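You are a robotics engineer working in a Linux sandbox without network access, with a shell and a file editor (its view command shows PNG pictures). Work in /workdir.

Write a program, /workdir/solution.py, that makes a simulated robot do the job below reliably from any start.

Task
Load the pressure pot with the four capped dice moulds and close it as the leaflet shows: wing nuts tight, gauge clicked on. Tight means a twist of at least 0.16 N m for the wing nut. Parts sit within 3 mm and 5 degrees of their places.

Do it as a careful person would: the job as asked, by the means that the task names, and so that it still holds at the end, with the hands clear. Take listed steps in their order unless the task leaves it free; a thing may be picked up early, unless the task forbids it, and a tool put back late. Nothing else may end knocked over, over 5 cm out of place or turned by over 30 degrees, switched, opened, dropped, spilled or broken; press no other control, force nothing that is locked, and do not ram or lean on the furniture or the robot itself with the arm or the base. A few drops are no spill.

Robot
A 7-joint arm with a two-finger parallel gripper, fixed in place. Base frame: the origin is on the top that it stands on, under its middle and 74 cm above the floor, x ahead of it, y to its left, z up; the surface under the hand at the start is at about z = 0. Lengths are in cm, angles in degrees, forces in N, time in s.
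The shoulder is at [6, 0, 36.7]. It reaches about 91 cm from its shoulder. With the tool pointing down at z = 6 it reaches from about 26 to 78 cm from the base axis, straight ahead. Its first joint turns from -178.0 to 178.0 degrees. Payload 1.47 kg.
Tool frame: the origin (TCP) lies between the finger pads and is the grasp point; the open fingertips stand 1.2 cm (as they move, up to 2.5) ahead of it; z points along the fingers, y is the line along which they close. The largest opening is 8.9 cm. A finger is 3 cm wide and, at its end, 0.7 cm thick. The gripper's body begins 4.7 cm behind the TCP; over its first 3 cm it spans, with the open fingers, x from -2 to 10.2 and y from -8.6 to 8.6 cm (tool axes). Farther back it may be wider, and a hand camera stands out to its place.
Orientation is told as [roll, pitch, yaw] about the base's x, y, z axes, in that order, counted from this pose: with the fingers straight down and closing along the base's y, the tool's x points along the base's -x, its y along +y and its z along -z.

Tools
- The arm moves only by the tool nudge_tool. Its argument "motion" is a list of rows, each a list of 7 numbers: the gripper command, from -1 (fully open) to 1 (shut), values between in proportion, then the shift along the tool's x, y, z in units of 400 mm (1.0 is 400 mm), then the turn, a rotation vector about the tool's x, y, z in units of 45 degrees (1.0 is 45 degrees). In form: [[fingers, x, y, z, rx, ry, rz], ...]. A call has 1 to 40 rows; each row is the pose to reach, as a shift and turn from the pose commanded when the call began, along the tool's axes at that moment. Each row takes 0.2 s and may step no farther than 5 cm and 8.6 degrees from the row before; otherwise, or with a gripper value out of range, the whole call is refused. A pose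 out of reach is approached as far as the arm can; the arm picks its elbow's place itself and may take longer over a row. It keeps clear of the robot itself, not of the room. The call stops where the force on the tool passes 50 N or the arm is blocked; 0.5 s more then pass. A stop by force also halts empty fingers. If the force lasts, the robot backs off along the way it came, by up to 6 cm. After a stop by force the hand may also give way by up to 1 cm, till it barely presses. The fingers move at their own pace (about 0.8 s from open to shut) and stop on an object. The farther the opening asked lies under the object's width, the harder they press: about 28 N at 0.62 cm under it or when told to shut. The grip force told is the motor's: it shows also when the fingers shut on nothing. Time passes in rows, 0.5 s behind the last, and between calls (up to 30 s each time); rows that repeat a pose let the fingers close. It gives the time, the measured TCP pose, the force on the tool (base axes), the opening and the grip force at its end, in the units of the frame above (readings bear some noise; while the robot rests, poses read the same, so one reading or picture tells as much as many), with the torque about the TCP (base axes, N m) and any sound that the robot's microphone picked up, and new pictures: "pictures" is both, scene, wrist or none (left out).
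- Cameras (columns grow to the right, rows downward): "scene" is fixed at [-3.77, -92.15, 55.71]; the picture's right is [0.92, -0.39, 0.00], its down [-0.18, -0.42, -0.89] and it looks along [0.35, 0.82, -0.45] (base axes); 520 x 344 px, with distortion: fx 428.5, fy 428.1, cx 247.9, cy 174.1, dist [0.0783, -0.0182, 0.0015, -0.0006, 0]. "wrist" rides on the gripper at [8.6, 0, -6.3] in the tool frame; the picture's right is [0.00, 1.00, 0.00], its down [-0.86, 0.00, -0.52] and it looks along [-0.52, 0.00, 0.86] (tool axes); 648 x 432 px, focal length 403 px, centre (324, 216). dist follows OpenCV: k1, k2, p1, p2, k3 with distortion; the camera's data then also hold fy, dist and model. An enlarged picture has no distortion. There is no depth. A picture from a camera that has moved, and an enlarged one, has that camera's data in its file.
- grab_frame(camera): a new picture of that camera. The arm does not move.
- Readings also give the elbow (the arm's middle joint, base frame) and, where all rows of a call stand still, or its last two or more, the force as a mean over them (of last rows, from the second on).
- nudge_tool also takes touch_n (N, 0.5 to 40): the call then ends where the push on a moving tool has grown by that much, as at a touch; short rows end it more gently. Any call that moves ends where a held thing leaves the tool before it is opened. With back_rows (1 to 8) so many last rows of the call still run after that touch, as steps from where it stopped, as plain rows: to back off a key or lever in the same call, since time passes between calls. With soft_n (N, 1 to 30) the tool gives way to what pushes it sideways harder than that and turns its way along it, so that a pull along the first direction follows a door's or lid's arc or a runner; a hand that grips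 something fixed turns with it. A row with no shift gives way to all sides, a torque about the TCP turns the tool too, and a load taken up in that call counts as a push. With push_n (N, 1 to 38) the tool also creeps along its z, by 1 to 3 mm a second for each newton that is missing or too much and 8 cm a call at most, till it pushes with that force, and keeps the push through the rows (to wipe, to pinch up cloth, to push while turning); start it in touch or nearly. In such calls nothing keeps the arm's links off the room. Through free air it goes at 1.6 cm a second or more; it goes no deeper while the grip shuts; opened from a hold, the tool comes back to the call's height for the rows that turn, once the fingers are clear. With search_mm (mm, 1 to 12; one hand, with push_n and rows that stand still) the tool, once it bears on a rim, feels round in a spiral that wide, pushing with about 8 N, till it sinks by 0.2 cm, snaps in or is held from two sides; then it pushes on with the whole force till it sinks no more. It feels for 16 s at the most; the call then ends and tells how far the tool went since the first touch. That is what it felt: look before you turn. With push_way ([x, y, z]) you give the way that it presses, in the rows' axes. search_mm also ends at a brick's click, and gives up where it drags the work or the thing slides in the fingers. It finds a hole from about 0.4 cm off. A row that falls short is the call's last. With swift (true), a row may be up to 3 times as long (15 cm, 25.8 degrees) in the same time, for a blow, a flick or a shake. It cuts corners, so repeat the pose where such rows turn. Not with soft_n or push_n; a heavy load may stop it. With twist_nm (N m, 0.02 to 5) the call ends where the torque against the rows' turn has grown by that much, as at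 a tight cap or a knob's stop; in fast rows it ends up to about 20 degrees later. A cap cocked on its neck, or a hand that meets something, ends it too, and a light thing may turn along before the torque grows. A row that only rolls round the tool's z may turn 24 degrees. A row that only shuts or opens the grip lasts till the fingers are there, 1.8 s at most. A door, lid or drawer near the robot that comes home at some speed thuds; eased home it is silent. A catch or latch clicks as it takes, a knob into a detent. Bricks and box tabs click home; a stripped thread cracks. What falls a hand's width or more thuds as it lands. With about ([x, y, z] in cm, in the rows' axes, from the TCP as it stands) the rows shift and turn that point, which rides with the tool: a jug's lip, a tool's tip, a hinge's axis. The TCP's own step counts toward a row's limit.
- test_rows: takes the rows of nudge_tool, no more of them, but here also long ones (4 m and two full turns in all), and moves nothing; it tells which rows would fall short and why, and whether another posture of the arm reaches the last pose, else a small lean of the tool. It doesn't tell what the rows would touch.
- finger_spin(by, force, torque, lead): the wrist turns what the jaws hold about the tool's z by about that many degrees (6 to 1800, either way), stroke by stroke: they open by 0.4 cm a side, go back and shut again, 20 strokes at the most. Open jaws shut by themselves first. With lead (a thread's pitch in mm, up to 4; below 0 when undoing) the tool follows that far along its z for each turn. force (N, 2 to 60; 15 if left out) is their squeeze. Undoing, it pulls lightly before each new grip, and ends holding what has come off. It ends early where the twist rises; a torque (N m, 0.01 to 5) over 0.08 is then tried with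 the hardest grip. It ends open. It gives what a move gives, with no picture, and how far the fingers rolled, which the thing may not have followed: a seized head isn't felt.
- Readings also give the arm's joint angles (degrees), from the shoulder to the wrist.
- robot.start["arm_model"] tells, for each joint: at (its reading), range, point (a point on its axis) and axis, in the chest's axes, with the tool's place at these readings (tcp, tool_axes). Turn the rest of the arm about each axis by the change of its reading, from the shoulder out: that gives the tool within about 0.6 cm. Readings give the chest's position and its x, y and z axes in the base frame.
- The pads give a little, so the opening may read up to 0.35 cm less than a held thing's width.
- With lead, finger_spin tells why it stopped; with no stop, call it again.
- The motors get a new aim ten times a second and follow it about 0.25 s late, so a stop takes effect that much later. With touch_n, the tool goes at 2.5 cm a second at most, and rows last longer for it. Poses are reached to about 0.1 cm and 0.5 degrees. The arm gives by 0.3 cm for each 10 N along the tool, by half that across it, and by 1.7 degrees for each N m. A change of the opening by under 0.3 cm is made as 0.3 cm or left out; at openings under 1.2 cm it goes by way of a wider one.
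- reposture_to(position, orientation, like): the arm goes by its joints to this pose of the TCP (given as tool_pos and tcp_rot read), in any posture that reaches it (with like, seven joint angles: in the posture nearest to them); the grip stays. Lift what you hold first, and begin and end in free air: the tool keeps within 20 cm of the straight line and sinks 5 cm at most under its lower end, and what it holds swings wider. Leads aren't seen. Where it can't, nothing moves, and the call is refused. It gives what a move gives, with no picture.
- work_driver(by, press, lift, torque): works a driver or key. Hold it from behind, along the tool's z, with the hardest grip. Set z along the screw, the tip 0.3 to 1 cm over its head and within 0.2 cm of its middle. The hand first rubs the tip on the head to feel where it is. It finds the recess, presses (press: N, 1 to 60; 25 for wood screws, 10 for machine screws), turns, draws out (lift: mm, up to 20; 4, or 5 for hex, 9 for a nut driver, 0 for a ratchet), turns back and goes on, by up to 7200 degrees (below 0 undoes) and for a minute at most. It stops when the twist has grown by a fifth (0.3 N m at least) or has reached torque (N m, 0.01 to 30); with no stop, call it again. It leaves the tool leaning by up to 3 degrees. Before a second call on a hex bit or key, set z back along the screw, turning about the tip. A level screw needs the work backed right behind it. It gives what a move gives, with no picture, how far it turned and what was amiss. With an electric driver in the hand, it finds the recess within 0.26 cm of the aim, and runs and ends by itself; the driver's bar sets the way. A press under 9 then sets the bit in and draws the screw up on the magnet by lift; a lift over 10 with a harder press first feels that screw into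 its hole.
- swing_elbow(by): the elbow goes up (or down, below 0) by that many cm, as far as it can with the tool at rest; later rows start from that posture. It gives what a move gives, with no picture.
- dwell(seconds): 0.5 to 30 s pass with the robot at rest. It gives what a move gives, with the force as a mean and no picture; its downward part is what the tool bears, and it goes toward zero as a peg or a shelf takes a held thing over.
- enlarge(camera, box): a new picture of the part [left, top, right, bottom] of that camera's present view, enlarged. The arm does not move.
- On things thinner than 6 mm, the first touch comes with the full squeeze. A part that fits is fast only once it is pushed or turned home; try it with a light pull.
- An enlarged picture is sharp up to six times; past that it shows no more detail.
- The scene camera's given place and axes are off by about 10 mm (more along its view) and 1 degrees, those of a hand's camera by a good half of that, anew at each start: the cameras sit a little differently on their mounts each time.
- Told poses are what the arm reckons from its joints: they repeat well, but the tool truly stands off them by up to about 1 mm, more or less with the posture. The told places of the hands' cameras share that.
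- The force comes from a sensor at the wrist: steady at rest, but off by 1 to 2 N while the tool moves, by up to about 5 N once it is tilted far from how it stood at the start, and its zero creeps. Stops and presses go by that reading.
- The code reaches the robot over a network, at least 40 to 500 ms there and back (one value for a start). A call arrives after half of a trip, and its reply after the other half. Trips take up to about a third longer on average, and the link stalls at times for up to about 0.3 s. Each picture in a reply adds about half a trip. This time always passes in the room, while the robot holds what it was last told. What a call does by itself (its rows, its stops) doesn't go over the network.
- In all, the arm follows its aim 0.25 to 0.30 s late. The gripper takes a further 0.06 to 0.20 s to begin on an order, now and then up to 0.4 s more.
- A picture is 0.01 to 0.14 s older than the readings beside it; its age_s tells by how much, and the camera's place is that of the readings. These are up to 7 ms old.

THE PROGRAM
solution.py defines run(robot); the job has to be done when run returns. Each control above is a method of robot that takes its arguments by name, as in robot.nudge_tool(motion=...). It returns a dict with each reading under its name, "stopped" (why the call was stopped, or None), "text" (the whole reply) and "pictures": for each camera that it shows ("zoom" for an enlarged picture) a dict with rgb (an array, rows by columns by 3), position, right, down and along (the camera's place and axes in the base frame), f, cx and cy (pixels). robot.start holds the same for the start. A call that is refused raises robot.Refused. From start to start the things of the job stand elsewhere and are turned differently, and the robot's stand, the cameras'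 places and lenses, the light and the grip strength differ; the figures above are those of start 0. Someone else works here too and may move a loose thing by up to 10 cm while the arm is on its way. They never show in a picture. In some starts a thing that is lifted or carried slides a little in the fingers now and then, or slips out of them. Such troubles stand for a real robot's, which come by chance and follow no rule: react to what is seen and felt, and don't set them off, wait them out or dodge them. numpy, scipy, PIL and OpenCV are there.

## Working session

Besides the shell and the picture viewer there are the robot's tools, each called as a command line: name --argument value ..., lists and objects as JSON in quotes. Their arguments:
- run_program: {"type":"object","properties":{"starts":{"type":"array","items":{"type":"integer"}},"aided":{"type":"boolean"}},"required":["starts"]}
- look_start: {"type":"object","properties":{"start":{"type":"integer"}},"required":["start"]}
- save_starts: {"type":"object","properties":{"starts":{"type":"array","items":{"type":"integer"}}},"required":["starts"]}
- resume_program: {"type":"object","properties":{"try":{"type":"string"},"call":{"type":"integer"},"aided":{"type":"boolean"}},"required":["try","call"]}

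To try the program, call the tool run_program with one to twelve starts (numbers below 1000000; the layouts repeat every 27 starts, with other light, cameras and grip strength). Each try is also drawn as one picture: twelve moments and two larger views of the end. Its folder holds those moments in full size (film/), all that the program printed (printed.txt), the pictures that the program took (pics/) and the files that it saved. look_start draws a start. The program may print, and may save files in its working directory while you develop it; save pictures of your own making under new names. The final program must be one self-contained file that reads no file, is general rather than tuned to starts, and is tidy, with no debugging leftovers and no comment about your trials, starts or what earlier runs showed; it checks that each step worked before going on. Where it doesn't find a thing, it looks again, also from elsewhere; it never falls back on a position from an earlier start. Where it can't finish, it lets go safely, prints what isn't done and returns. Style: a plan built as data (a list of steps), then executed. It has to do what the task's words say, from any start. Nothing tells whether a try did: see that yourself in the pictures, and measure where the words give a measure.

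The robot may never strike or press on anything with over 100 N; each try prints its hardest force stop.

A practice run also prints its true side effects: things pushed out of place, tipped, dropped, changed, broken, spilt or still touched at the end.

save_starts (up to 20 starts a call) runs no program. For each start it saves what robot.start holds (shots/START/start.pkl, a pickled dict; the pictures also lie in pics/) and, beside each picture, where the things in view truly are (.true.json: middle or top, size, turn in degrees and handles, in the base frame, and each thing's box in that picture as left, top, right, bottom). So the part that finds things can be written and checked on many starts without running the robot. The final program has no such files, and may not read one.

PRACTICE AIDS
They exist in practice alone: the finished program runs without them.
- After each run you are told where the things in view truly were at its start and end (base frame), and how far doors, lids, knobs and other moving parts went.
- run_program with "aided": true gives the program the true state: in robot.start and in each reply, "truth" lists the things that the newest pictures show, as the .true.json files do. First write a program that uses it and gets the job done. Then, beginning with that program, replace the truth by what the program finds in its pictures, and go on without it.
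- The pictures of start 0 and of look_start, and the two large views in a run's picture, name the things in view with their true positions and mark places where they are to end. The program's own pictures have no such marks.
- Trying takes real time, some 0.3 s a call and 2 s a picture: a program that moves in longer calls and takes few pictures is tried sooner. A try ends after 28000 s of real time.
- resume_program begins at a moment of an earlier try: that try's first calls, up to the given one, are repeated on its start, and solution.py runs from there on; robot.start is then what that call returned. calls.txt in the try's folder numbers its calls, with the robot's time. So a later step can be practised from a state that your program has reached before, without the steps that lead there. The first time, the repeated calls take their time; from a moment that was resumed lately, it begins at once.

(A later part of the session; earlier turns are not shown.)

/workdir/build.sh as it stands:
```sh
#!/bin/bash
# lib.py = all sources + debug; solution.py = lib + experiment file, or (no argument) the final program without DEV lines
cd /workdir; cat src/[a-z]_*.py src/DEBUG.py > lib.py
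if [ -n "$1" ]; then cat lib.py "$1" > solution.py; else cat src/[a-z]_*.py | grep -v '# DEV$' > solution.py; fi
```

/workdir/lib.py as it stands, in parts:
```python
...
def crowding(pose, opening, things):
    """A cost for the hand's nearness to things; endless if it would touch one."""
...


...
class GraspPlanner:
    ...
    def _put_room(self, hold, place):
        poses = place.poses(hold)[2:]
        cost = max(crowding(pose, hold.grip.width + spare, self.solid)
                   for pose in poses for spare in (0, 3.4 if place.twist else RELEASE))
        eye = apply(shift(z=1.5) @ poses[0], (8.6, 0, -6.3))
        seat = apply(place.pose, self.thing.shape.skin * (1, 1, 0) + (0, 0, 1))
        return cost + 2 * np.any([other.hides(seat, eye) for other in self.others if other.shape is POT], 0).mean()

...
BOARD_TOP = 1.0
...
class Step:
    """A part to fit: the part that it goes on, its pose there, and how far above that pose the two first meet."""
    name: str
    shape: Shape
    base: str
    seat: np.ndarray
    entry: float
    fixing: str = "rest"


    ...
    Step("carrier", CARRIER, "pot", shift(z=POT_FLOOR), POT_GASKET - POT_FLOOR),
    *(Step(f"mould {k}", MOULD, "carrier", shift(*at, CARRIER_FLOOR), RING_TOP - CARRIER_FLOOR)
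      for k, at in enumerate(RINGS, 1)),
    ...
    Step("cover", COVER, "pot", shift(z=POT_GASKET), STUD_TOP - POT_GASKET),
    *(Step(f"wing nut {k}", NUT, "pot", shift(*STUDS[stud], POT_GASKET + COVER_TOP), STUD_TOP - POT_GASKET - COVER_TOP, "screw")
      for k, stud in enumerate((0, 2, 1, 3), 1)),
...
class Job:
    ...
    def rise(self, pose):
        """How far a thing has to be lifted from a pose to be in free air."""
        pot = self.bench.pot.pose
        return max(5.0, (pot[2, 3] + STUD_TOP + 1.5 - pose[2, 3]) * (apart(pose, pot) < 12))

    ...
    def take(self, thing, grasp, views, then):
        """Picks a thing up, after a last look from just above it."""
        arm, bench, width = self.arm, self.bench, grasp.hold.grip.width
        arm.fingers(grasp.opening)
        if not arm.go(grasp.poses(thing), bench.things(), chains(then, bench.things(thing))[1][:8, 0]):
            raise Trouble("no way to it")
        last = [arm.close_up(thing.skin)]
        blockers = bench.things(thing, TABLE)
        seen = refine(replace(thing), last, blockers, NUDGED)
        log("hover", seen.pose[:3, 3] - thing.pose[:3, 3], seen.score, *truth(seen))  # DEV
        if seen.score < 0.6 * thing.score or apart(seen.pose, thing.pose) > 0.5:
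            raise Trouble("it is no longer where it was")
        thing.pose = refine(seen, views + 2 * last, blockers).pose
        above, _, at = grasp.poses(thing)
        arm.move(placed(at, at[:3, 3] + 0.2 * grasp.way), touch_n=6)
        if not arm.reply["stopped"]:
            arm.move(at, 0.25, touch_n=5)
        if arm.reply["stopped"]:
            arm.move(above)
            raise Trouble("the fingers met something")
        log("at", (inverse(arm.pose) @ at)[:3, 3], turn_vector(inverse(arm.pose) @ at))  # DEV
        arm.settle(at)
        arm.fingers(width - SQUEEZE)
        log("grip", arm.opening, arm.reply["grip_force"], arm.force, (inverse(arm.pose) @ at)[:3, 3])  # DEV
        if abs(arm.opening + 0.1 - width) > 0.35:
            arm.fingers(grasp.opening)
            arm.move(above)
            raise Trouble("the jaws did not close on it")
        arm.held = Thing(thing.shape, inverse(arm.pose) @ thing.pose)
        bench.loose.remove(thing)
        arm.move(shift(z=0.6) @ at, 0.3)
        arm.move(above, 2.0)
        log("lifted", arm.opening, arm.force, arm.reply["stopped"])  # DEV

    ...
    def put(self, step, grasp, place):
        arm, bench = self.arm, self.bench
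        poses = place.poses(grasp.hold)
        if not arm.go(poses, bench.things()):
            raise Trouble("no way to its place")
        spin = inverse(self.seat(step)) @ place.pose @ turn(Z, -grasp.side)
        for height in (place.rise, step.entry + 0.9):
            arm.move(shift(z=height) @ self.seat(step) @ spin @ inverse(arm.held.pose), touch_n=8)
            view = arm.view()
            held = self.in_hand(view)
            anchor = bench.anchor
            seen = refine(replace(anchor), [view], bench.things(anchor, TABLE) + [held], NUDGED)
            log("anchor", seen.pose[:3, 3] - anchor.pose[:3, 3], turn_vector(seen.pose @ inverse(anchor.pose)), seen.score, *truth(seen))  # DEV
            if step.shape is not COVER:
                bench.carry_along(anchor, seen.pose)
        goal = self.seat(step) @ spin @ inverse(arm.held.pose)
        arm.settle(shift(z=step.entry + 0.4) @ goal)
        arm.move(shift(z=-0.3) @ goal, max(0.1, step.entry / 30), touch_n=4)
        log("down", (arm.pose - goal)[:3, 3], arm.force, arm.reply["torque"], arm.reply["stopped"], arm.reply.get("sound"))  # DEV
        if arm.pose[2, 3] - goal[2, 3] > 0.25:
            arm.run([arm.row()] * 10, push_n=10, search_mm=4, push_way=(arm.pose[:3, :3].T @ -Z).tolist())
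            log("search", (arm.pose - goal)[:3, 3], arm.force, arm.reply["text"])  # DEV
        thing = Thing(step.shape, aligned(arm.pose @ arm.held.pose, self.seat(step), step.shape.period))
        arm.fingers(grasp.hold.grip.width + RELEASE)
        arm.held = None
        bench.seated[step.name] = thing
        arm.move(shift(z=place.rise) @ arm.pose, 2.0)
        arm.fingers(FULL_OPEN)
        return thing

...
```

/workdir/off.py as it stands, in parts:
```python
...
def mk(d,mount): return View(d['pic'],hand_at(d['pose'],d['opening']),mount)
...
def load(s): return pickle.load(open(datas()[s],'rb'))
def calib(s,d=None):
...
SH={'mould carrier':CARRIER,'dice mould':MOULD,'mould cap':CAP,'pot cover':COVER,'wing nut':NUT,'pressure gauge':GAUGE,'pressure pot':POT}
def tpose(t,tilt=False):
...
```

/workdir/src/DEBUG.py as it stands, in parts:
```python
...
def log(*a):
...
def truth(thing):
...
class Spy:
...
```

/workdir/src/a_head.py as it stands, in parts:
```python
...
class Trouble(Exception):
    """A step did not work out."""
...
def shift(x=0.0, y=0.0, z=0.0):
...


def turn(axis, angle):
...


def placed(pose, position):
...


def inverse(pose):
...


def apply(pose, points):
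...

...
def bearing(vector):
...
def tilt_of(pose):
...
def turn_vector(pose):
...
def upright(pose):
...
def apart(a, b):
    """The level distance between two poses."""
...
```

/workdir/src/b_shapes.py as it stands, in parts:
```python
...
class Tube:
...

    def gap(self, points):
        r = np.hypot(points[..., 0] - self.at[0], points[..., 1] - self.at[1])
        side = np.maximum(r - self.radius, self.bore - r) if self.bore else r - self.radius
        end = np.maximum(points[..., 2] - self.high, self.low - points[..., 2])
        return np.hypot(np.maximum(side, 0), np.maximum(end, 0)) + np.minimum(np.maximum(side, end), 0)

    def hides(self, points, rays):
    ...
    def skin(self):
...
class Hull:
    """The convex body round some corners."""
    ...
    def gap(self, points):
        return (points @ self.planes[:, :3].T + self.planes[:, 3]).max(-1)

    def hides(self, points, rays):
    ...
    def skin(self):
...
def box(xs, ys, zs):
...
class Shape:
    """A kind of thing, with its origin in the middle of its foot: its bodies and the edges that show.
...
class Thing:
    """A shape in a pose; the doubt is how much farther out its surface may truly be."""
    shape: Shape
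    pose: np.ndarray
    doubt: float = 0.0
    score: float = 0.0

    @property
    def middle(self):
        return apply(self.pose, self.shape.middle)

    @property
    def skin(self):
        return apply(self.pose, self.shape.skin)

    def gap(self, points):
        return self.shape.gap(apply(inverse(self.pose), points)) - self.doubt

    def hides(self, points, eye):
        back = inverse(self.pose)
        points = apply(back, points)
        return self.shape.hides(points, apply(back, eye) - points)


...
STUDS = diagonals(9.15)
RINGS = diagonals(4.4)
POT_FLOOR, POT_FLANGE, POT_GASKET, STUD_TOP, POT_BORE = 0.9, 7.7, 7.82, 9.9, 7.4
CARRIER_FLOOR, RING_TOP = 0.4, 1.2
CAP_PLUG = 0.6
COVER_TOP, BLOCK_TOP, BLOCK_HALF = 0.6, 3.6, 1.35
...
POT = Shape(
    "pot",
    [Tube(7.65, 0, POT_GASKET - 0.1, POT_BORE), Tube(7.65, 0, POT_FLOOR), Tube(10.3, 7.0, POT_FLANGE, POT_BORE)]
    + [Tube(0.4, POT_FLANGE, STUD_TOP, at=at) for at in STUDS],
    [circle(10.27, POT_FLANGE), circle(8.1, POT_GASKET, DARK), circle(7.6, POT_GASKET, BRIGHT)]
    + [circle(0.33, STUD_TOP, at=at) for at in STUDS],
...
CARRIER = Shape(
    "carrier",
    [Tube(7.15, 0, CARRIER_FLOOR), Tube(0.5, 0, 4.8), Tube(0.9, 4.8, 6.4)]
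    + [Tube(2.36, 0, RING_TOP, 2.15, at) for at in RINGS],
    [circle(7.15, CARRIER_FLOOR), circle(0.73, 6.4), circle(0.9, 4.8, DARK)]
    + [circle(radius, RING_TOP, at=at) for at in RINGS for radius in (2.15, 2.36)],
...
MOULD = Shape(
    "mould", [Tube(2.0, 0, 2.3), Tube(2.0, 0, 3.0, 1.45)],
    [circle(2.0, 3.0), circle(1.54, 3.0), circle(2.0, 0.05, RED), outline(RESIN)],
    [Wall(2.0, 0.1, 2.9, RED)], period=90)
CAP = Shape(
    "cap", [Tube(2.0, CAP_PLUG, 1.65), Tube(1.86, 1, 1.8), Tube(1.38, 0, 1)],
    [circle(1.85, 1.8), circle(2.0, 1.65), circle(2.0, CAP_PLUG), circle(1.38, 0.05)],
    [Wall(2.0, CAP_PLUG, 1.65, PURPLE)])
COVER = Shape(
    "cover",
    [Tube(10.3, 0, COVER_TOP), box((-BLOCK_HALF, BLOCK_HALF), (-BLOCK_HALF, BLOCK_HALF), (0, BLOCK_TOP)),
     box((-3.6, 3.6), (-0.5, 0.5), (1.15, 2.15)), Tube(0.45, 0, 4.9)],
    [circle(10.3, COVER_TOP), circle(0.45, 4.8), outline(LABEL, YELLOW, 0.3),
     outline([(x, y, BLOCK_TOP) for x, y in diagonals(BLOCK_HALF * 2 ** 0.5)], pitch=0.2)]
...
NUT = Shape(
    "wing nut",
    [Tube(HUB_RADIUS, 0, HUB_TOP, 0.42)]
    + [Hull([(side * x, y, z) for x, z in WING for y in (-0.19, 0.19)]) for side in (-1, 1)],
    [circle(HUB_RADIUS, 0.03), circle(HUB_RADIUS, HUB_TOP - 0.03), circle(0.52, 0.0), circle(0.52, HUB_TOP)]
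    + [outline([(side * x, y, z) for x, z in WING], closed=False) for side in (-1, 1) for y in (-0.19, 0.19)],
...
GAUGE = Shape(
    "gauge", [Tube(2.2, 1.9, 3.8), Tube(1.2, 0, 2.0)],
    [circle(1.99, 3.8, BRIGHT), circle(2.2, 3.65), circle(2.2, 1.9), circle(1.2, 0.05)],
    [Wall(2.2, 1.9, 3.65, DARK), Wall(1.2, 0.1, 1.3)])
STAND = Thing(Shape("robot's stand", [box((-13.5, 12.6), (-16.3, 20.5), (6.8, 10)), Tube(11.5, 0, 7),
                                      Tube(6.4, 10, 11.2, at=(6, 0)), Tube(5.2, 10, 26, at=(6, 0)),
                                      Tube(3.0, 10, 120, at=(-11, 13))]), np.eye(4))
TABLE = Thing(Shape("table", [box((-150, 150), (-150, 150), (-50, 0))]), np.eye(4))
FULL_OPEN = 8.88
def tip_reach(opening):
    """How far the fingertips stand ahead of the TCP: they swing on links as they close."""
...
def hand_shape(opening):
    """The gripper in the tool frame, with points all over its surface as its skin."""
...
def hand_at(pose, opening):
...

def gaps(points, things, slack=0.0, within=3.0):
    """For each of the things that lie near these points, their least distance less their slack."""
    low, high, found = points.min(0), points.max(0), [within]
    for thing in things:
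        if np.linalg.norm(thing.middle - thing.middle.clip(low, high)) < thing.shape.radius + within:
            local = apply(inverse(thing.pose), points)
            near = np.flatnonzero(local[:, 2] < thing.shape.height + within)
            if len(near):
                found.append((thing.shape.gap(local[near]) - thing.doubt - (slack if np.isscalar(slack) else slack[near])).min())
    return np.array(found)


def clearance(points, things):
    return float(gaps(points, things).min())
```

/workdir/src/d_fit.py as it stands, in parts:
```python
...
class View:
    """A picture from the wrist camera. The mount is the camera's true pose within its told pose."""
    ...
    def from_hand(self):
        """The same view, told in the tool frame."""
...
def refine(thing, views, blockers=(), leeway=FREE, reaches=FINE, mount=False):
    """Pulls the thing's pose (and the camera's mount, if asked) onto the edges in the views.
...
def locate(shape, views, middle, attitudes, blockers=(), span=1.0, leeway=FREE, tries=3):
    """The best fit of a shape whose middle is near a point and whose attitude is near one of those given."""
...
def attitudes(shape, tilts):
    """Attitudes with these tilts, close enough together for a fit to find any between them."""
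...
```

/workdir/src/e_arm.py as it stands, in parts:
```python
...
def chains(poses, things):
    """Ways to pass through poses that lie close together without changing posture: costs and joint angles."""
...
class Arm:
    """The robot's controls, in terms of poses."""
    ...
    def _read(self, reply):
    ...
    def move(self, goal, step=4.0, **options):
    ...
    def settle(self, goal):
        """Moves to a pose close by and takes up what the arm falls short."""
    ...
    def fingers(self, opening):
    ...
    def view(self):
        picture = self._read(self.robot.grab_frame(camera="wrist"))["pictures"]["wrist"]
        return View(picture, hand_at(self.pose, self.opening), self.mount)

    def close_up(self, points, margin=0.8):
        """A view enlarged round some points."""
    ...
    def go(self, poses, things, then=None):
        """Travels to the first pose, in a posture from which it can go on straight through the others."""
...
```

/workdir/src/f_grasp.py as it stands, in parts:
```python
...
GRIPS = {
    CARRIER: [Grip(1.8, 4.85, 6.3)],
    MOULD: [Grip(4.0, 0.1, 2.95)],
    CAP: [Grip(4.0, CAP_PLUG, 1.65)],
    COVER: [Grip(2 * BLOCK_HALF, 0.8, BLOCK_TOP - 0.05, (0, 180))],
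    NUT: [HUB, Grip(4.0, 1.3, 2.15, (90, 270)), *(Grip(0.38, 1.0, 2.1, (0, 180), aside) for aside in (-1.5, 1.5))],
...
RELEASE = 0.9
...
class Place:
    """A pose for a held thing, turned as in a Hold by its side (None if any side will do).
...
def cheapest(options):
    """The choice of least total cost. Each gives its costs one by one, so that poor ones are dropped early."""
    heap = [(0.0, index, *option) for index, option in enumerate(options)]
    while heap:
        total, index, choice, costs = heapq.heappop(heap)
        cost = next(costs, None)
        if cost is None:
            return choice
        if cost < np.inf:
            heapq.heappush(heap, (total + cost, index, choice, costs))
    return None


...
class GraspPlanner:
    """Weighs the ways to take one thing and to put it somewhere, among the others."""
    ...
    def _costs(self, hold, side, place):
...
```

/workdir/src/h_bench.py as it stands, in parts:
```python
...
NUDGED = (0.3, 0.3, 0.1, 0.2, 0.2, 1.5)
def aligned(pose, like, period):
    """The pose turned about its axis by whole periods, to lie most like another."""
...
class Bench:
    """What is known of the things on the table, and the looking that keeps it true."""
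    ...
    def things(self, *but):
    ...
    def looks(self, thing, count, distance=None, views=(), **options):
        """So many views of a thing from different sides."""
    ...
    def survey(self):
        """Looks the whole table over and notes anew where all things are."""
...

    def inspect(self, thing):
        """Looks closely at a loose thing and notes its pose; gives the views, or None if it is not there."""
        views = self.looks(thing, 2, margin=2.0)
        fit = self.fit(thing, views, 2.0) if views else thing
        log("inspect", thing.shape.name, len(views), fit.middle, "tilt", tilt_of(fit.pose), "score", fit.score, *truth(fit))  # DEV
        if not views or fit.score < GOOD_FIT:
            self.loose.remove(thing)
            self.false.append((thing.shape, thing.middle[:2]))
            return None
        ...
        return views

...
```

```bash
cd /workdir && cat >> src/DEBUG.py <<'E'
_FIXED = dict(POT=POT, CARRIER=CARRIER, MOULD=MOULD, CAP=CAP, COVER=COVER, NUT=NUT, GAUGE=GAUGE, TABLE=TABLE, STAND=STAND)
def _enc(o):
    for k, v in _FIXED.items():
        if o is v: return ('@', k)
    if isinstance(o, (Thing, Shape, Tube, Hull, Wall)): return ('#', type(o).__name__, {k: _enc(v) for k, v in o.__dict__.items()})
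    if isinstance(o, dict): return {k: _enc(v) for k, v in o.items()}
    if isinstance(o, list): return [_enc(v) for v in o]
    if isinstance(o, tuple): return tuple(_enc(v) for v in o)
    return o
def _dec(o):
    if isinstance(o, tuple) and o and isinstance(o[0], str) and o[0] == '@': return _FIXED[o[1]]
    if isinstance(o, tuple) and o and isinstance(o[0], str) and o[0] == '#':
        x = object.__new__(globals()[o[1]]); x.__dict__.update(_dec(o[2])); return x
    if isinstance(o, dict): return {k: _dec(v) for k, v in o.items()}
    if isinstance(o, list): return [_dec(v) for v in o]
    if isinstance(o, tuple): return tuple(_dec(v) for v in o)
    return o
def dump(job, name):
    log('STATE', name, 'clock', job.arm.reply['clock'])
    pickle.dump(_enc(dict(mount=job.arm.mount, asked=job.arm.asked, held=job.arm.held, clock=job.arm.reply['clock'], bench={k: v for k, v in job.bench.__dict__.items() if k not in ('arm', 'needed')})), open(f'state_{name}.pkl', 'wb'))
def restore(job, path):
    s = _dec(pickle.load(open(path, 'rb'))); job.arm.mount[:] = s['mount']; job.arm.asked = s['asked']; job.arm.held = s['held']; job.bench.__dict__.update(s['bench'])
E
cat > src/i_job.py <<'E'


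# ---------------------------------------------------------------- the job

@dataclass
class Step:
    """A part to fit: the part that it goes on, its pose there, and how far above that pose the two first meet."""
    name: str
    shape: Shape
    base: str
    seat: np.ndarray
    entry: float
    fixing: str = "rest"


PLAN = [
    Step("carrier", CARRIER, "pot", shift(z=POT_FLOOR), POT_GASKET - POT_FLOOR),
    *(Step(f"mould {k}", MOULD, "carrier", shift(*at, CARRIER_FLOOR), RING_TOP - CARRIER_FLOOR)
      for k, at in enumerate(RINGS, 1)),
    *(Step(f"cap {k}", CAP, f"mould {k}", shift(z=MOULD.height - CAP_PLUG), CAP_PLUG) for k in range(1, 5)),
    Step("cover", COVER, "pot", shift(z=POT_GASKET), STUD_TOP - POT_GASKET),
    *(Step(f"wing nut {k}", NUT, "pot", shift(*STUDS[stud], POT_GASKET + COVER_TOP), STUD_TOP - POT_GASKET - COVER_TOP, "screw")
      for k, stud in enumerate((0, 2, 1, 3), 1)),
    Step("gauge", GAUGE, "cover", shift(z=BLOCK_TOP), 1.3, "click"),
]
SQUEEZE = 0.8
IN_HAND = (0.5, 0.02, 0.5, 0.3, 10, 0.3)
HOPS = [(0, 0)] + [apply(turn(Z, angle), radius * X)[:2] for radius, count in ((0.17, 6), (0.36, 10))
                   for angle in np.arange(count) * 360 / count]


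class Job:
    def __init__(self, robot):
        self.arm = Arm(robot)
        self.bench = Bench(self.arm, {step.shape: sum(other.shape is step.shape for other in PLAN) for step in PLAN})
        self.gripped = None

    def seat(self, step):
        return self.bench.seated[step.base].pose @ step.seat

    def rise(self, pose):
        """How far a thing has to be lifted from a pose to be in free air."""
        pot = self.bench.pot.pose
        return max(5.0, (pot[2, 3] + STUD_TOP + 1.5 - pose[2, 3]) * (apart(pose, pot) < 12))

    def seats(self, step):
        seat, screw = self.seat(step), step.fixing == "screw"
        return [Place(seat @ turn(Z, side), self.rise(seat), None if screw else side, 180 * screw)
                for side in (GRIPS[step.shape][0].sides if step.shape is COVER else range(0, 360, 15))]

    def planner(self, thing):
        return GraspPlanner(thing, self.bench.things(thing), self.rise(thing.pose))

    def take(self, thing, grasp, views, then):
        """Picks a thing up, after a last look from just above it."""
        arm, bench, width = self.arm, self.bench, grasp.hold.grip.width
        arm.fingers(grasp.opening)
        if not arm.go(grasp.poses(thing), bench.things(), chains(then, bench.things(thing))[1][:8, 0]):
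            raise Trouble("no way to it")
        last = [arm.close_up(thing.skin)]
        blockers = bench.things(thing, TABLE)
        seen = refine(replace(thing), last, blockers, NUDGED)
        log("hover", seen.pose[:3, 3] - thing.pose[:3, 3], seen.score, *truth(seen))  # DEV
        if seen.score < 0.6 * thing.score or apart(seen.pose, thing.pose) > 0.5:
            raise Trouble("it is no longer where it was")
        thing.pose = refine(seen, views + 2 * last, blockers).pose
        log("final", *truth(thing))  # DEV
        bench.ground(thing)
        above, _, at = grasp.poses(thing)
        arm.move(placed(at, at[:3, 3] + 0.2 * grasp.way), touch_n=6)
        if not arm.reply["stopped"]:
            arm.move(at, 0.25, touch_n=5)
        if arm.reply["stopped"]:
            arm.move(above)
            raise Trouble("the fingers met something")
        arm.settle(at)
        arm.fingers(width - SQUEEZE)
        log("grip", arm.opening, arm.reply["grip_force"], arm.force, (inverse(arm.pose) @ at)[:3, 3])  # DEV
        if abs(arm.opening + 0.1 - width) > 0.35:
            arm.fingers(grasp.opening)
            arm.move(above)
            raise Trouble("the jaws did not close on it")
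        off = (inverse(arm.pose) @ at)[:3, 3] * (1, 0, 1)
        arm.held = Thing(thing.shape, shift(*off) @ inverse(at) @ thing.pose)
        self.gripped = refine(replace(arm.held), [arm.view().from_hand()], (), IN_HAND)
        log("gripped", self.gripped.middle - arm.held.middle, turn_vector(self.gripped.pose @ inverse(arm.held.pose)), self.gripped.score, *truth(Thing(thing.shape, arm.pose @ arm.held.pose)))  # DEV
        bench.loose.remove(thing)
        arm.move(shift(z=0.6) @ at, 0.3)
        arm.move(above, 2.0)
        log("lifted", arm.opening, arm.force, arm.reply["stopped"])  # DEV

    def in_hand(self, view):
        """Notes from a view whether the held thing has slid in the fingers."""
        arm = self.arm
        seen = refine(replace(self.gripped), [view.from_hand()], (), IN_HAND)
        slide = seen.pose @ inverse(self.gripped.pose)
        log("in hand", seen.middle - self.gripped.middle, turn_vector(slide), seen.score, *truth(Thing(seen.shape, arm.pose @ arm.held.pose)))  # DEV
        if np.linalg.norm(seen.skin - self.gripped.skin, axis=1).max() > 0.2:
            arm.held.pose, self.gripped = slide @ arm.held.pose, seen
        return Thing(seen.shape, arm.pose @ arm.held.pose)

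    def lower(self, step, goal):
        """Brings the held part down on its seat; where it lands on a rim, it hops aside and tries again."""
        arm = self.arm
        for hop in HOPS:
            aim = shift(*hop) @ goal
            arm.move(shift(z=step.entry + 0.35) @ aim, 1.0, touch_n=6)
            arm.settle(shift(z=step.entry + 0.35) @ aim)
            before = arm.force, np.array(arm.reply["torque"])  # DEV
            arm.move(shift(z=-0.3) @ aim, max(0.1, step.entry / 30), touch_n=4)
            log("down", np.array(hop), (arm.pose - goal)[:3, 3], arm.force - before[0], arm.reply["torque"] - before[1], (arm.reply["stopped"] or "")[:18])  # DEV
            if arm.pose[2, 3] - goal[2, 3] < min(0.35, step.entry / 2):
                return
            arm.move(placed(arm.pose, arm.pose[:3, 3] + 0.35 * Z))
        raise Trouble("it does not go in")

    def put(self, step, grasp, place):
        arm, bench = self.arm, self.bench
        poses = place.poses(grasp.hold)
        if not arm.go(poses, bench.things()):
            raise Trouble("no way to its place")
        spin = inverse(self.seat(step)) @ place.pose @ turn(Z, -grasp.side)
        view = arm.view()
        held = self.in_hand(view)
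        for name in {"pot", step.base} | {"carrier"} & {*bench.seated}:  # DEV
            part = bench.seated[name]  # DEV
            seen = refine(replace(part), [view], bench.things(part, TABLE) + [held], NUDGED)  # DEV
            log("base", name, seen.pose[:3, 3] - part.pose[:3, 3], turn_vector(seen.pose @ inverse(part.pose)), seen.score, *truth(seen))  # DEV
        goal = self.seat(step) @ spin @ inverse(arm.held.pose)
        if step.fixing != "rest":  # DEV
            return goal  # DEV
        self.lower(step, goal)
        thing = Thing(step.shape, aligned(arm.pose @ arm.held.pose, self.seat(step), step.shape.period))
        arm.fingers(grasp.hold.grip.width + RELEASE)
        arm.held = None
        bench.seated[step.name] = thing
        arm.move(shift(z=place.rise) @ arm.pose, 2.0)
        arm.fingers(FULL_OPEN)
        return thing

    def check(self, step, thing):
        bench = self.bench
        views = bench.looks(thing, 2, leans=(8, 20, 30), margin=50)
        for name, part in bench.seated.items():
            if part is not thing and not (part.shape in (CARRIER, MOULD, CAP) and "cover" in bench.seated):
                old = part.pose  # DEV
                refine(part, views, bench.things(part, TABLE), (0.3, 0.3, 0.01, 0.02, 0.02, 2))
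                log("  refit", name, (part.pose - old)[:3, 3], part.score, *truth(part))  # DEV
        seen = refine(replace(thing), views, bench.things(thing, TABLE), (0.5, 0.5, 0.3, 5, 5, 10))
        off = inverse(self.seat(step)) @ seen.pose
        log("check", step.name, off[:3, 3], turn_vector(off), seen.score, *truth(seen))  # DEV
        thing.pose = placed(upright(seen.pose), (*seen.pose[:2, 3], self.seat(step)[2, 3]))

    def fetch(self, step):
        bench = self.bench
        thing = max((thing for thing in bench.loose if thing.shape is step.shape), key=lambda thing: thing.pose[0, 3])
        self.arm.fingers(FULL_OPEN)
        views = bench.inspect(thing)
        grasp, place = self.planner(thing).grasp(self.seats(step), GRIPS[step.shape][:1], 21 if step.shape in (MOULD, CAP) else 1)
        self.take(thing, grasp, views, place.poses(grasp.hold))
        return grasp, place

    def do(self, step):
        self.check(step, self.put(step, *self.fetch(step)))
E
python - <<'E'
def sub(f,a,b,c=1):
    s=open(f).read(); assert a in s,(f,a); open(f,'w').write(s.replace(a,b) if c==0 else s.replace(a,b,c))
sub('/workdir/src/h_bench.py','''    def inspect(self, thing):''','''    def ground(self, thing):
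        """Sets a thing that stands on the board or the table exactly upright and on it."""
        for level in (BOARD_TOP, 0.0):
            if tilt_of(thing.pose) < 3 and abs(thing.pose[2, 3] - level) < 0.25:
                thing.pose = placed(upright(thing.pose), (*thing.middle[:2], level))

    def inspect(self, thing):''')
sub('/workdir/src/f_grasp.py','''    """The choice of least total cost. Each gives its costs one by one, so that poor ones are dropped early."""''','''    """A choice of about the least total cost. Each gives its costs one by one, so that poor ones are dropped early."""''')
sub('/workdir/src/f_grasp.py','(total + cost, index','(total + cost - 0.15, index')
E
cat > x1.py <<'E'

def run(robot):
    job = Job(Spy(robot))
    job.bench.survey()
    dump(job, 'survey')
    for step in PLAN[:10]:
        log('=====', step.name)
        job.do(step)
        dump(job, step.name)
E
./build.sh x1.py; cat > t8.py <<'E'
from off import *
import cProfile,pstats
def scene(s):
    d,mount,P,V,S=calib(s); P.pose[2,3]=1
    F=P.pose@turn(Z,90); F[2,3]=0
    room=[TABLE,STAND,Thing(Shape('board',[box((-13.5,20.5),(-45,45),(0,1))]),F),Thing(Shape('back',[Hull([(x,y,z) for y in (-27,27) for x,z in ((22,0),(34,28),(60,28),(60,0))]),box((42,60),(-90,90),(0,120))]),F)]
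    T=[]
    for t in d['truth']:
        if t['name'] in SH and t['name']!='pressure pot':
            th=tpose(t)
            if t['tilt']>5:
                g=[g for u,g in d['nuts']+d['round'] if u is t][0]
                th=locate(th.shape,[mk(x,mount) for x in g],np.array(t['centre']),attitudes(th.shape,(0,25,50,90,120)),span=1,tries=10); th.pose[2,3]-=.1
            T.append(th)
    return P,F,room,T
def plan(s,P,F,room,T):
    steps=[(CARRIER,P.pose@shift(z=POT_FLOOR),11)]+[(MOULD,P.pose@shift(*at,POT_FLOOR+CARRIER_FLOOR),10) for at in RINGS]+[(CAP,P.pose@shift(*at,POT_FLOOR+CARRIER_FLOOR+2.4),8) for at in RINGS]+[(COVER,P.pose@shift(z=POT_GASKET),4)]+[(NUT,P.pose@shift(*at,POT_GASKET+COVER_TOP),4) for at in STUDS]+[(GAUGE,P.pose@shift(z=POT_GASKET+3.6),4)]
    done=[P]
    for sh,seat,rise in steps:
        c=[t for t in T if t.shape is sh]
        if not c: continue
        th=c[0]; T.remove(th); t0=time.time()
        pl=GraspPlanner(th,room+T+done,5)
        sides=GRIPS[sh][0].sides if sh is COVER else range(0,360,15)
        places=[Place(seat@turn(Z,a),rise,None if sh is NUT else a,180*(sh is NUT)) for a in sides]
        r=pl.grasp(places,GRIPS[sh][:1],1 if sh in(NUT,COVER,GAUGE,CARRIER) else 21); how='seat'
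        if not r:
            spot=F@shift(12,-18,1); how='spot'
            places=[Place(spot@shift(z=0.84*np.sin(np.radians(abs(k))))@turn(Z,a)@turn(Y,k),5,cost=abs(k)/12) for a in range(0,360,45) for k in (0,-15,15,-30,30)]
            r=pl.grasp(places,GRIPS[sh])
        if r:
            g,p=r; h=g.hold
            print(s,sh.name,th.middle.round(0),round(tilt_of(th.pose)),how,'w',h.grip.width,'lean',round(90-bearing(-h.pose[[0,2],2])),'tip',apply(h.pose,(0,0,tip_reach(h.grip.width))),'side',g.side,'open',g.opening,'way',g.way.round(1),'cam@put',round(bearing((p.pose@h.pose)[:3,0])),'res',round(tilt_of(p.pose)),np.array(list(pl._costs(h,g.side,p))).round(1),round(time.time()-t0,1))
        else: print(s,sh.name,th.middle,round(tilt_of(th.pose)),'NONE',round(time.time()-t0,1))
        done.append(Thing(sh,seat))
if __name__=='__main__':
  for s in map(int,sys.argv[1:]):
    a=scene(s); cProfile.run('plan(s,*a)','/tmp/prof')
    if len(sys.argv)==2: pstats.Stats('/tmp/prof').sort_stats('cumtime').print_stats(16)
E
python t8.py 0 | cut -c1-200
```

```text
0 carrier [22. 21.  4.] 0 seat w 1.8 lean 0 tip [0.  0.  4.9] side 0 open 3.8 way [0. 0. 5.] cam@put 90 res 0 [0.1 0.1 0.  0.  0.  0. ] 0.2
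0 mould [18. 40.  2.] 0 seat w 4.0 lean -10 tip [0.  0.  1.8] side 45 open 6.0 way [0. 0. 5.] cam@put 135 res 0 [1.1 0.4 0.1 0.  0.  0. ] 8.9
0 mould [18. 32.  2.] 0 seat w 4.0 lean -10 tip [0.  0.  1.8] side 45 open 6.0 way [0. 0. 5.] cam@put -135 res 0 [1.1 0.4 0.1 0.  0.  0. ] 8.8
0 mould [26. 40.  2.] 0 seat w 4.0 lean -10 tip [0.  0.  1.8] side 45 open 6.0 way [0. 0. 5.] cam@put -45 res 0 [1.1 0.4 0.1 0.  0.  0. ] 9.0
0 mould [28. 33.  2.] 0 seat w 4.0 lean -10 tip [0.  0.  1.8] side 45 open 6.0 way [0. 0. 5.] cam@put 45 res 0 [1.1 0.4 0.1 0.  0.  0. ] 9.7
0 cap [38. 40.  2.] 0 seat w 4.0 lean 0 tip [0.  0.  0.8] side 0 open 6.0 way [0. 0. 5.] cam@put 135 res 0 [0.6 0.8 0.  0.  0.  0. ] 4.1
0 cap [34. 47.  1.] 0 seat w 4.0 lean -10 tip [0.   0.   0.95] side 195 open 6.0 way [0. 0. 5.] cam@put -135 res 0 [1.4 0.5 0.8 0.1 0.  0. ] 8.8
0 cap [45. 34.  2.] 0 seat w 4.0 lean 0 tip [0.  0.  0.8] side 0 open 6.0 way [0. 0. 5.] cam@put -45 res 0 [0.6 0.8 0.  0.  0.  0. ] 4.2
0 cap [41.  3.  2.] 0 seat w 4.0 lean 0 tip [0.  0.  0.8] side 135 open 6.0 way [0. 0. 5.] cam@put 45 res 0 [0.6 0.8 0.  0.  0.1 0. ] 4.4
0 cover [ 43. -38.   3.] 0 seat w 2.7 lean 0 tip [0.   0.   1.45] side 0 open 4.7 way [0. 0. 5.] cam@put 90 res 0 [0.  0.1 0.  0.  0.  0. ] 0.2
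0 wing nut [  9. -14.   1.] 0 spot w 0.38 lean 60 tip [0.78 0.   2.2 ] side 180 open 2.38 way [-1.6 -3.7  3. ] cam@put 90 res 0 [1.3 0.  0.7 0.  0.  0.2] 26.8
0 wing nut [ 25. -35.   2.] 0 seat w 1.68 lean 0 tip [0.   0.   0.25] side 0 open 3.6799999999999997 way [0. 0. 5.] cam@put 165 res 0 [0.6 0.8 0.6 0.2 0.  0. ] 3.3
0 wing nut [  8. -26.   1.] 0 seat w 1.68 lean 0 tip [0.   0.   0.25] side 0 open 3.6799999999999997 way [0. 0. 5.] cam@put 165 res 0 [0.6 0.8 0.6 0.2 0.2 0. ] 3.9
0 wing nut [ 20. -43.   2.] 0 seat w 1.68 lean 0 tip [0.   0.   0.25] side 0 open 3.6799999999999997 way [0. 0. 5.] cam@put 120 res 0 [0.6 0.8 0.6 0.2 0.2 0. ] 4.6
0 gauge [ 34. -17.   3.] 0 seat w 4.4 lean 0 tip [0. 0. 2.] side 0 open 6.4 way [0. 0. 5.] cam@put 90 res 0 [0.1 0.  0.  0.  0.  0. ] 0.3
Thu Dec 24 09:11:41 2026    /tmp/prof

         20014133 function calls (20013908 primitive calls) in 97.313 seconds

   Ordered by: cumulative time
   List reduced from 257 to 16 due to restriction <16>

   ncalls  tottime  percall  cumtime  percall filename:lineno(function)
        1    0.000    0.000   97.353   97.353 {built-in method builtins.exec}
        1    0.000    0.000   97.353   97.353 <string>:1(<module>)
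        1    0.063    0.063   97.353   97.353 /workdir/t8.py:16(plan)
       16    0.384    0.024   97.224    6.076 /workdir/lib.py:1027(grasp)
       16    0.290    0.018   94.558    5.910 /workdir/lib.py:951(cheapest)
   219440    0.074    0.000   93.917    0.000 {built-in method builtins.next}
   361533    0.152    0.000   93.871    0.000 /workdir/lib.py:1019(_costs)
     9627    0.325    0.000   89.311    0.009 /workdir/lib.py:1008(_put_room)
    23424    0.418    0.000   84.174    0.004 /workdir/lib.py:940(crowding)
     9898    0.056    0.000   82.746    0.008 {built-in method builtins.max}
    32337    0.084    0.000   82.478    0.003 /workdir/lib.py:1010(<genexpr>)
    23445    8.218    0.000   81.319    0.003 /workdir/lib.py:374(gaps)
   168773    1.010    0.000   48.632    0.000 /workdir/lib.py:238(gap)
   481925   27.128    0.000   27.128    0.000 /workdir/lib.py:113(gap)
   808775   19.784    0.000   19.784    0.000 {method 'reduce' of 'numpy.ufunc' objects}
   101051    4.409    0.000   17.217    0.000 /workdir/lib.py:151(gap)
```

```bash
cd /workdir && python - <<'E'
def sub(f,a,b,c=1):
    s=open(f).read(); assert a in s,(f,a); open(f,'w').write(s.replace(a,b) if c==0 else s.replace(a,b,c))
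s=open('src/b_shapes.py').read()
i=s.index('def gaps(points'); j=s.index('def clearance')
s=s[:i]+'''def gaps(points, things, slack=0.0, within=3.0):
    """For each of the things that lie near these points, their least distance less their slack."""
    columns, slack, found = points.T.copy(), np.broadcast_to(slack, len(points)), [within]
    for thing in things:
        low, high = thing.bounds
        near = np.flatnonzero(columns[2] < high[2] + within)
        for axis in (0, 1) * bool(len(near)):
            near = near[np.abs(columns[axis, near] - (low[axis] + high[axis]) / 2) < (high[axis] - low[axis]) / 2 + within]
        if len(near):
            found.append((thing.gap(points[near]) - slack[near]).min())
    return np.array(found)


'''+s[j:]
s=s.replace('''    def gap(self, points):
        return self.shape.gap(apply(inverse(self.pose), points)) - self.doubt
''','''    @property
    def bounds(self):
        """The lowest and the highest corner of a box round it."""
        if self._bounds[0] is not self.pose:
            self._bounds = self.pose, self.skin.min(0) - self.doubt, self.skin.max(0) + self.doubt
        return self._bounds[1:]

    def gap(self, points):
        return self.shape.gap((points - self.pose[:3, 3]) @ self.pose[:3, :3]) - self.doubt
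''').replace('''    score: float = 0.0

    @property
    def middle''','''    score: float = 0.0
    _bounds = (None,)

    @property
    def middle''')
s=s.replace('''        return (points @ self.planes[:, :3].T + self.planes[:, 3]).max(-1)
''','''        return (self.planes[:, :3] @ points.reshape(-1, 3).T + self.planes[:, 3:]).max(0).reshape(points.shape[:-1])
''').replace('''        r = np.hypot(points[..., 0] - self.at[0], points[..., 1] - self.at[1])
''','''        r = np.sqrt((points[..., 0] - self.at[0]) ** 2 + (points[..., 1] - self.at[1]) ** 2)
''').replace('''        return np.hypot(np.maximum(side, 0), np.maximum(end, 0)) + np.minimum(np.maximum(side, end), 0)
''','''        return np.where((side > 0) & (end > 0), np.sqrt(side * side + end * end), np.maximum(side, end))
''')
open('src/b_shapes.py','w').write(s)
sub('src/f_grasp.py','''        cost = max(crowding(pose, hold.grip.width + spare, self.solid)
                   for pose in poses for spare in (0, 3.4 if place.twist else RELEASE))
''','''        cost = 0.0
        for pose, spare in itertools.product(poses, (3.4 if place.twist else RELEASE, 0)):
            cost = max(cost, crowding(pose, hold.grip.width + spare, self.solid))
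            if cost == np.inf:
                return cost
''')
E
./build.sh x1.py;python t8.py 0 | cut -c1-200; python -c "
from lib import *
print(len(hand_shape(4.0).skin))"
```

```text
0 carrier [22. 21.  4.] 0 seat w 1.8 lean 0 tip [0.  0.  4.9] side 0 open 3.8 way [0. 0. 5.] cam@put 90 res 0 [0.1 0.1 0.  0.  0.  0. ] 0.2
0 mould [18. 40.  2.] 0 seat w 4.0 lean -10 tip [0.  0.  1.8] side 45 open 6.0 way [0. 0. 5.] cam@put 135 res 0 [1.1 0.4 0.1 0.  0.  0. ] 2.3
0 mould [18. 32.  2.] 0 seat w 4.0 lean -10 tip [0.  0.  1.8] side 45 open 6.0 way [0. 0. 5.] cam@put -135 res 0 [1.1 0.4 0.1 0.  0.  0. ] 2.2
0 mould [26. 40.  2.] 0 seat w 4.0 lean -10 tip [0.  0.  1.8] side 45 open 6.0 way [0. 0. 5.] cam@put -45 res 0 [1.1 0.4 0.1 0.  0.  0. ] 2.2
0 mould [28. 33.  2.] 0 seat w 4.0 lean -10 tip [0.  0.  1.8] side 45 open 6.0 way [0. 0. 5.] cam@put 45 res 0 [1.1 0.4 0.1 0.  0.  0. ] 2.3
0 cap [38. 40.  2.] 0 seat w 4.0 lean 0 tip [0.  0.  0.8] side 0 open 6.0 way [0. 0. 5.] cam@put 135 res 0 [0.6 0.8 0.  0.  0.  0. ] 1.3
0 cap [34. 47.  1.] 0 seat w 4.0 lean -10 tip [0.   0.   0.95] side 195 open 6.0 way [0. 0. 5.] cam@put -135 res 0 [1.4 0.5 0.8 0.1 0.  0. ] 2.7
0 cap [45. 34.  2.] 0 seat w 4.0 lean 0 tip [0.  0.  0.8] side 0 open 6.0 way [0. 0. 5.] cam@put -45 res 0 [0.6 0.8 0.  0.  0.  0. ] 1.2
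0 cap [41.  3.  2.] 0 seat w 4.0 lean 0 tip [0.  0.  0.8] side 135 open 6.0 way [0. 0. 5.] cam@put 45 res 0 [0.6 0.8 0.  0.  0.1 0. ] 1.3
0 cover [ 43. -38.   3.] 0 seat w 2.7 lean 0 tip [0.   0.   1.45] side 0 open 4.7 way [0. 0. 5.] cam@put 90 res 0 [0.  0.1 0.  0.  0.  0. ] 0.2
0 wing nut [  9. -14.   1.] 0 spot w 0.38 lean 60 tip [0.78 0.   2.2 ] side 180 open 2.38 way [-1.6 -3.7  3. ] cam@put 90 res 0 [1.3 0.  0.7 0.  0.  0.2] 7.3
0 wing nut [ 25. -35.   2.] 0 seat w 1.68 lean 0 tip [0.   0.   0.25] side 0 open 3.6799999999999997 way [0. 0. 5.] cam@put -165 res 0 [0.6 0.8 0.6 0.2 0.1 0. ] 1.3
0 wing nut [  8. -26.   1.] 0 seat w 1.68 lean 0 tip [0.   0.   0.25] side 0 open 3.6799999999999997 way [0. 0. 5.] cam@put 165 res 0 [0.6 0.8 0.6 0.2 0.2 0. ] 1.4
0 wing nut [ 20. -43.   2.] 0 seat w 1.68 lean 0 tip [0.   0.   0.25] side 0 open 3.6799999999999997 way [0. 0. 5.] cam@put 120 res 0 [0.6 0.8 0.6 0.2 0.2 0. ] 1.9
0 gauge [ 34. -17.   3.] 0 seat w 4.4 lean 0 tip [0. 0. 2.] side 0 open 6.4 way [0. 0. 5.] cam@put 90 res 0 [0.1 0.  0.  0.  0.  0. ] 0.3
Thu Dec 24 09:12:39 2026    /tmp/prof

         8890166 function calls (8889941 primitive calls) in 28.118 seconds

   Ordered by: cumulative time
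   List reduced from 258 to 16 due to restriction <16>

   ncalls  tottime  percall  cumtime  percall filename:lineno(function)
        1    0.000    0.000   28.136   28.136 {built-in method builtins.exec}
        1    0.000    0.000   28.136   28.136 <string>:1(<module>)
        1    0.064    0.064   28.136   28.136 /workdir/t8.py:16(plan)
       16    0.375    0.023   28.005    1.750 /workdir/lib.py:1039(grasp)
       16    0.280    0.018   25.336    1.583 /workdir/lib.py:960(cheapest)
   219440    0.070    0.000   24.720    0.000 {built-in method builtins.next}
   361533    0.125    0.000   24.677    0.000 /workdir/lib.py:1031(_costs)
     9627    0.097    0.000   21.481    0.002 /workdir/lib.py:1017(_put_room)
    14069    0.239    0.000   20.627    0.001 /workdir/lib.py:949(crowding)
    14090    6.540    0.000   18.814    0.001 /workdir/lib.py:382(gaps)
    53437    0.905    0.000    9.876    0.000 /workdir/lib.py:266(gap)
    53437    0.332    0.000    8.971    0.000 /workdir/lib.py:238(gap)
   194266    7.057    0.000    7.098    0.000 /workdir/lib.py:113(gap)
       52    0.000    0.000    2.088    0.040 /workdir/lib.py:956(reach_cost)
       52    0.149    0.003    2.087    0.040 /workdir/lib.py:680(chains)


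2522
```

run_program --starts '[0]' --aided true

```text
start 0: the program crashed; ended at 1 s after 1 calls; force stops 0; side effects: none; picture: runs/012_start0/film.png
truly, at the start (base frame, cm): mould carrier middle [22.5, 21.0, 4.2], turned -90.0 degrees; dice mould middle [18.5, 39.5, 2.5], turned 90.0 degrees; mould cap middle [37.5, 39.5, 1.9], turned 90.0 degrees; dice mould middle [18.5, 32.1, 2.5], turned 90.0 degrees; mould cap middle [33.7, 46.9, 0.9], turned 66.0 degrees; dice mould middle [26.0, 39.5, 2.5], turned 90.0 degrees; mould cap middle [44.7, 34.1, 1.9], turned -40.0 degrees; dice mould middle [28.2, 33.4, 2.5], turned 135.0 degrees; mould cap middle [41.1, 2.6, 1.9], turned -138.0 degrees; pot cover middle [42.8, -37.9, 3.5], turned 91.0 degrees; wing nut middle [9.1, -14.2, 1.1], turned 66.0 degrees; wing nut middle [24.7, -34.6, 2.1], turned -49.0 degrees; wing nut middle [8.3, -26.2, 1.1], turned 103.0 degrees; wing nut middle [20.4, -42.9, 2.1], turned -58.0 degrees; pressure gauge middle [33.6, -17.0, 2.9], turned 106.0 degrees; pressure pot middle [26.5, 0.0, 6.0], turned -90.0 degrees
truly, at the end (base frame, cm): mould carrier middle [22.5, 21.0, 4.2], turned -90.0 degrees; dice mould middle [18.5, 39.5, 2.5], turned 90.0 degrees; mould cap middle [37.5, 39.5, 1.9], turned 90.0 degrees; dice mould middle [18.5, 32.1, 2.5], turned 90.0 degrees; mould cap middle [33.7, 46.9, 0.9], turned 66.0 degrees; dice mould middle [26.0, 39.5, 2.5], turned 90.0 degrees; mould cap middle [44.7, 34.1, 1.9], turned -40.0 degrees; dice mould middle [28.2, 33.4, 2.5], turned 135.0 degrees; mould cap middle [41.1, 2.6, 1.9], turned -138.0 degrees; pot cover middle [42.8, -37.9, 3.5], turned 91.0 degrees; wing nut middle [9.1, -14.2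, 1.1], turned 66.0 degrees; wing nut middle [24.7, -34.6, 2.1], turned -49.0 degrees; wing nut middle [8.3, -26.2, 1.1], turned 103.0 degrees; wing nut middle [20.4, -42.9, 2.1], turned -58.0 degrees; pressure gauge middle [33.6, -17.0, 2.9], turned 106.0 degrees; pressure pot middle [26.5, 0.0, 6.0], turned -90.0 degrees
Traceback (most recent call last):
  File "solution.py", line 1598, in run
    job = Job(Spy(robot))
  File "solution.py", line 1409, in __init__
    self.arm = Arm(robot)
               ~~~^^^^^^^
  File "solution.py", line 711, in __init__
    self.frame = View(self._read(robot.grab_frame(camera="wrist"))["pictures"]["wrist"], None, self.mount)
                      ~~~~~~~~~~^^^^^^^^^^^^^^^^^^^^^^^^^^^^^^^^^^
  File "solution.py", line 716, in _read
    attitude = Rotation.from_euler("xyz", reply["tcp_rot"], degrees=True).as_matrix()
                                          ~~~~~^^^^^^^^^^^
KeyError: 'tcp_rot'
```

```bash
cd /workdir && python - <<'E'
def sub(f,a,b,c=1):
    s=open(f).read(); assert a in s,(f,a); open(f,'w').write(s.replace(a,b) if c==0 else s.replace(a,b,c))
sub('src/e_arm.py','''        self.frame = View(self._read(robot.grab_frame(camera="wrist"))["pictures"]["wrist"], None, self.mount)
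''','''        self._read(robot.dwell(seconds=0.5))
        self.frame = View(robot.grab_frame(camera="wrist")["pictures"]["wrist"], None, self.mount)
''')
sub('src/e_arm.py','''        picture = self._read(self.robot.grab_frame(camera="wrist"))["pictures"]["wrist"]
        return View(picture, hand_at(self.pose, self.opening), self.mount)
''','''        view = View(self.robot.grab_frame(camera="wrist")["pictures"]["wrist"], None, self.mount)
        log("  drift", (view.told @ inverse(self.camera) - self.pose)[:3, 3]) if apart(view.told @ inverse(self.camera), self.pose) > 0.03 else 0  # DEV
        self.pose = view.told @ inverse(self.camera)
        view.hand = hand_at(self.pose, self.opening)
        return view
''')
E
./build.sh x1.py
```

```text
(no output)
```

run_program --starts '[0]' --aided true

```text
start 0: the program crashed; ended at 99 s after 42 calls; force stops 0; side effects: none; picture: runs/013_start0/film.png
truly, at the start (base frame, cm): mould carrier middle [22.5, 21.0, 4.2], turned -90.0 degrees; dice mould middle [18.5, 39.5, 2.5], turned 90.0 degrees; mould cap middle [37.5, 39.5, 1.9], turned 90.0 degrees; dice mould middle [18.5, 32.1, 2.5], turned 90.0 degrees; mould cap middle [33.7, 46.9, 0.9], turned 66.0 degrees; dice mould middle [26.0, 39.5, 2.5], turned 90.0 degrees; mould cap middle [44.7, 34.1, 1.9], turned -40.0 degrees; dice mould middle [28.2, 33.4, 2.5], turned 135.0 degrees; mould cap middle [41.1, 2.6, 1.9], turned -138.0 degrees; pot cover middle [42.8, -37.9, 3.5], turned 91.0 degrees; wing nut middle [9.1, -14.2, 1.1], turned 66.0 degrees; wing nut middle [24.7, -34.6, 2.1], turned -49.0 degrees; wing nut middle [8.3, -26.2, 1.1], turned 103.0 degrees; wing nut middle [20.4, -42.9, 2.1], turned -58.0 degrees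; pressure gauge middle [33.6, -17.0, 2.9], turned 106.0 degrees; pressure pot middle [26.5, 0.0, 6.0], turned -90.0 degrees
truly, at the end (base frame, cm): mould carrier middle [22.5, 21.0, 4.2], turned -90.0 degrees; dice mould middle [18.5, 39.5, 2.5], turned 90.0 degrees; mould cap middle [37.5, 39.5, 1.9], turned 90.0 degrees; dice mould middle [18.5, 32.1, 2.5], turned 90.0 degrees; mould cap middle [33.7, 46.9, 0.9], turned 66.0 degrees; dice mould middle [26.0, 39.5, 2.5], turned 90.0 degrees; mould cap middle [44.7, 34.1, 1.9], turned -40.0 degrees; dice mould middle [28.2, 33.4, 2.5], turned 135.0 degrees; mould cap middle [41.1, 2.6, 1.9], turned -138.0 degrees; pot cover middle [42.8, -37.9, 3.5], turned 91.0 degrees; wing nut middle [9.1, -14.2, 1.1], turned 66.0 degrees; wing nut middle [24.7, -34.6, 2.1], turned -49.0 degrees; wing nut middle [8.3, -26.2, 1.1], turned 103.0 degrees; wing nut middle [20.4, -42.9, 2.1], turned -58.0 degrees; pressure gauge middle [33.6, -17.0, 2.9], turned 106.0 degrees; pressure pot middle [26.5, 0.0, 6.0], turned -90.0 degrees
Traceback (most recent call last):
  File "solution.py", line 1607, in run
    job.do(step)
    ~~~~~~^^^^^^
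  File "solution.py", line 1543, in do
    self.check(step, self.put(step, *self.fetch(step)))
                                     ~~~~~~~~~~^^^^^^
  File "solution.py", line 1538, in fetch
    grasp, place = self.planner(thing).grasp(self.seats(step), GRIPS[step.shape][:1], 21 if step.shape in (MOULD, CAP) else 1)
    ^^^^^^^^^^^^
TypeError: cannot unpack non-iterable NoneType object
```

```bash
cd /workdir && cut -c1-400 runs/013_start0/log.txt; ls runs/013_start0
```

```text
#6 6s   drift [0.11 -0.05 0.04]
#8 8s   drift [0.12 -0.02 0.04]
#10 9s   drift [0.07 -0.00 0.04]
#12 11s   drift [0.10 0.08 0.02]
#14 13s   drift [0.06 0.14 0.01]
#16 15s   drift [0.07 0.11 0.03]
#18 24s   drift [0.05 0.08 0.00]
#20 27s   drift [0.11 0.04 0.02]
#22 29s   drift [0.14 0.01 0.03]
#25 31s REFUSED reposture_to it found no way there; nothing moved
#29 35s   drift [-0.01 -0.07 0.05]
#31 40s   drift [0.03 -0.04 0.05]
#33 43s   drift [0.10 0.09 0.02]
#33 44s pot [26.52 0.09 1.02] -89.86 0.67 mount [-0.37 0.24 0.49] [-0.08 -0.67 0.11]
#35 46s   drift [0.12 -0.00 0.04]
#37 50s   drift [0.06 0.13 0.03]
#37 75s survey [('cov', 43, -38, 0.77), ('car', 23, 21, 0.56), ('mou', 26, 40, 0.62), ('mou', 19, 32, 0.61), ('mou', 19, 40, 0.61), ('mou', 28, 34, 0.6), ('cap', 45, 34, 0.76), ('cap', 38, 40, 0.75), ('cap', 41, 3, 0.74), ('cap', 34, 47, 0.73), ('gau', 34, -17, 0.61), ('win', 20, -43, 0.67), ('win', 25, -34, 0.61), ('win', 8, -26, 0.49), ('win', 10, -14, 0.48)]
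#37 75s STATE survey clock 65.20
#37 75s ===== carrier
#42 97s inspect carrier 2 [22.84 23.70 6.11] tilt 122.99 score 0.57 | err [0.34 2.70 1.91] tilt 0 yawerr -37.84
calls.txt
film
film.png
log.txt
pics
printed.txt
solution.py
state_survey.pkl
```

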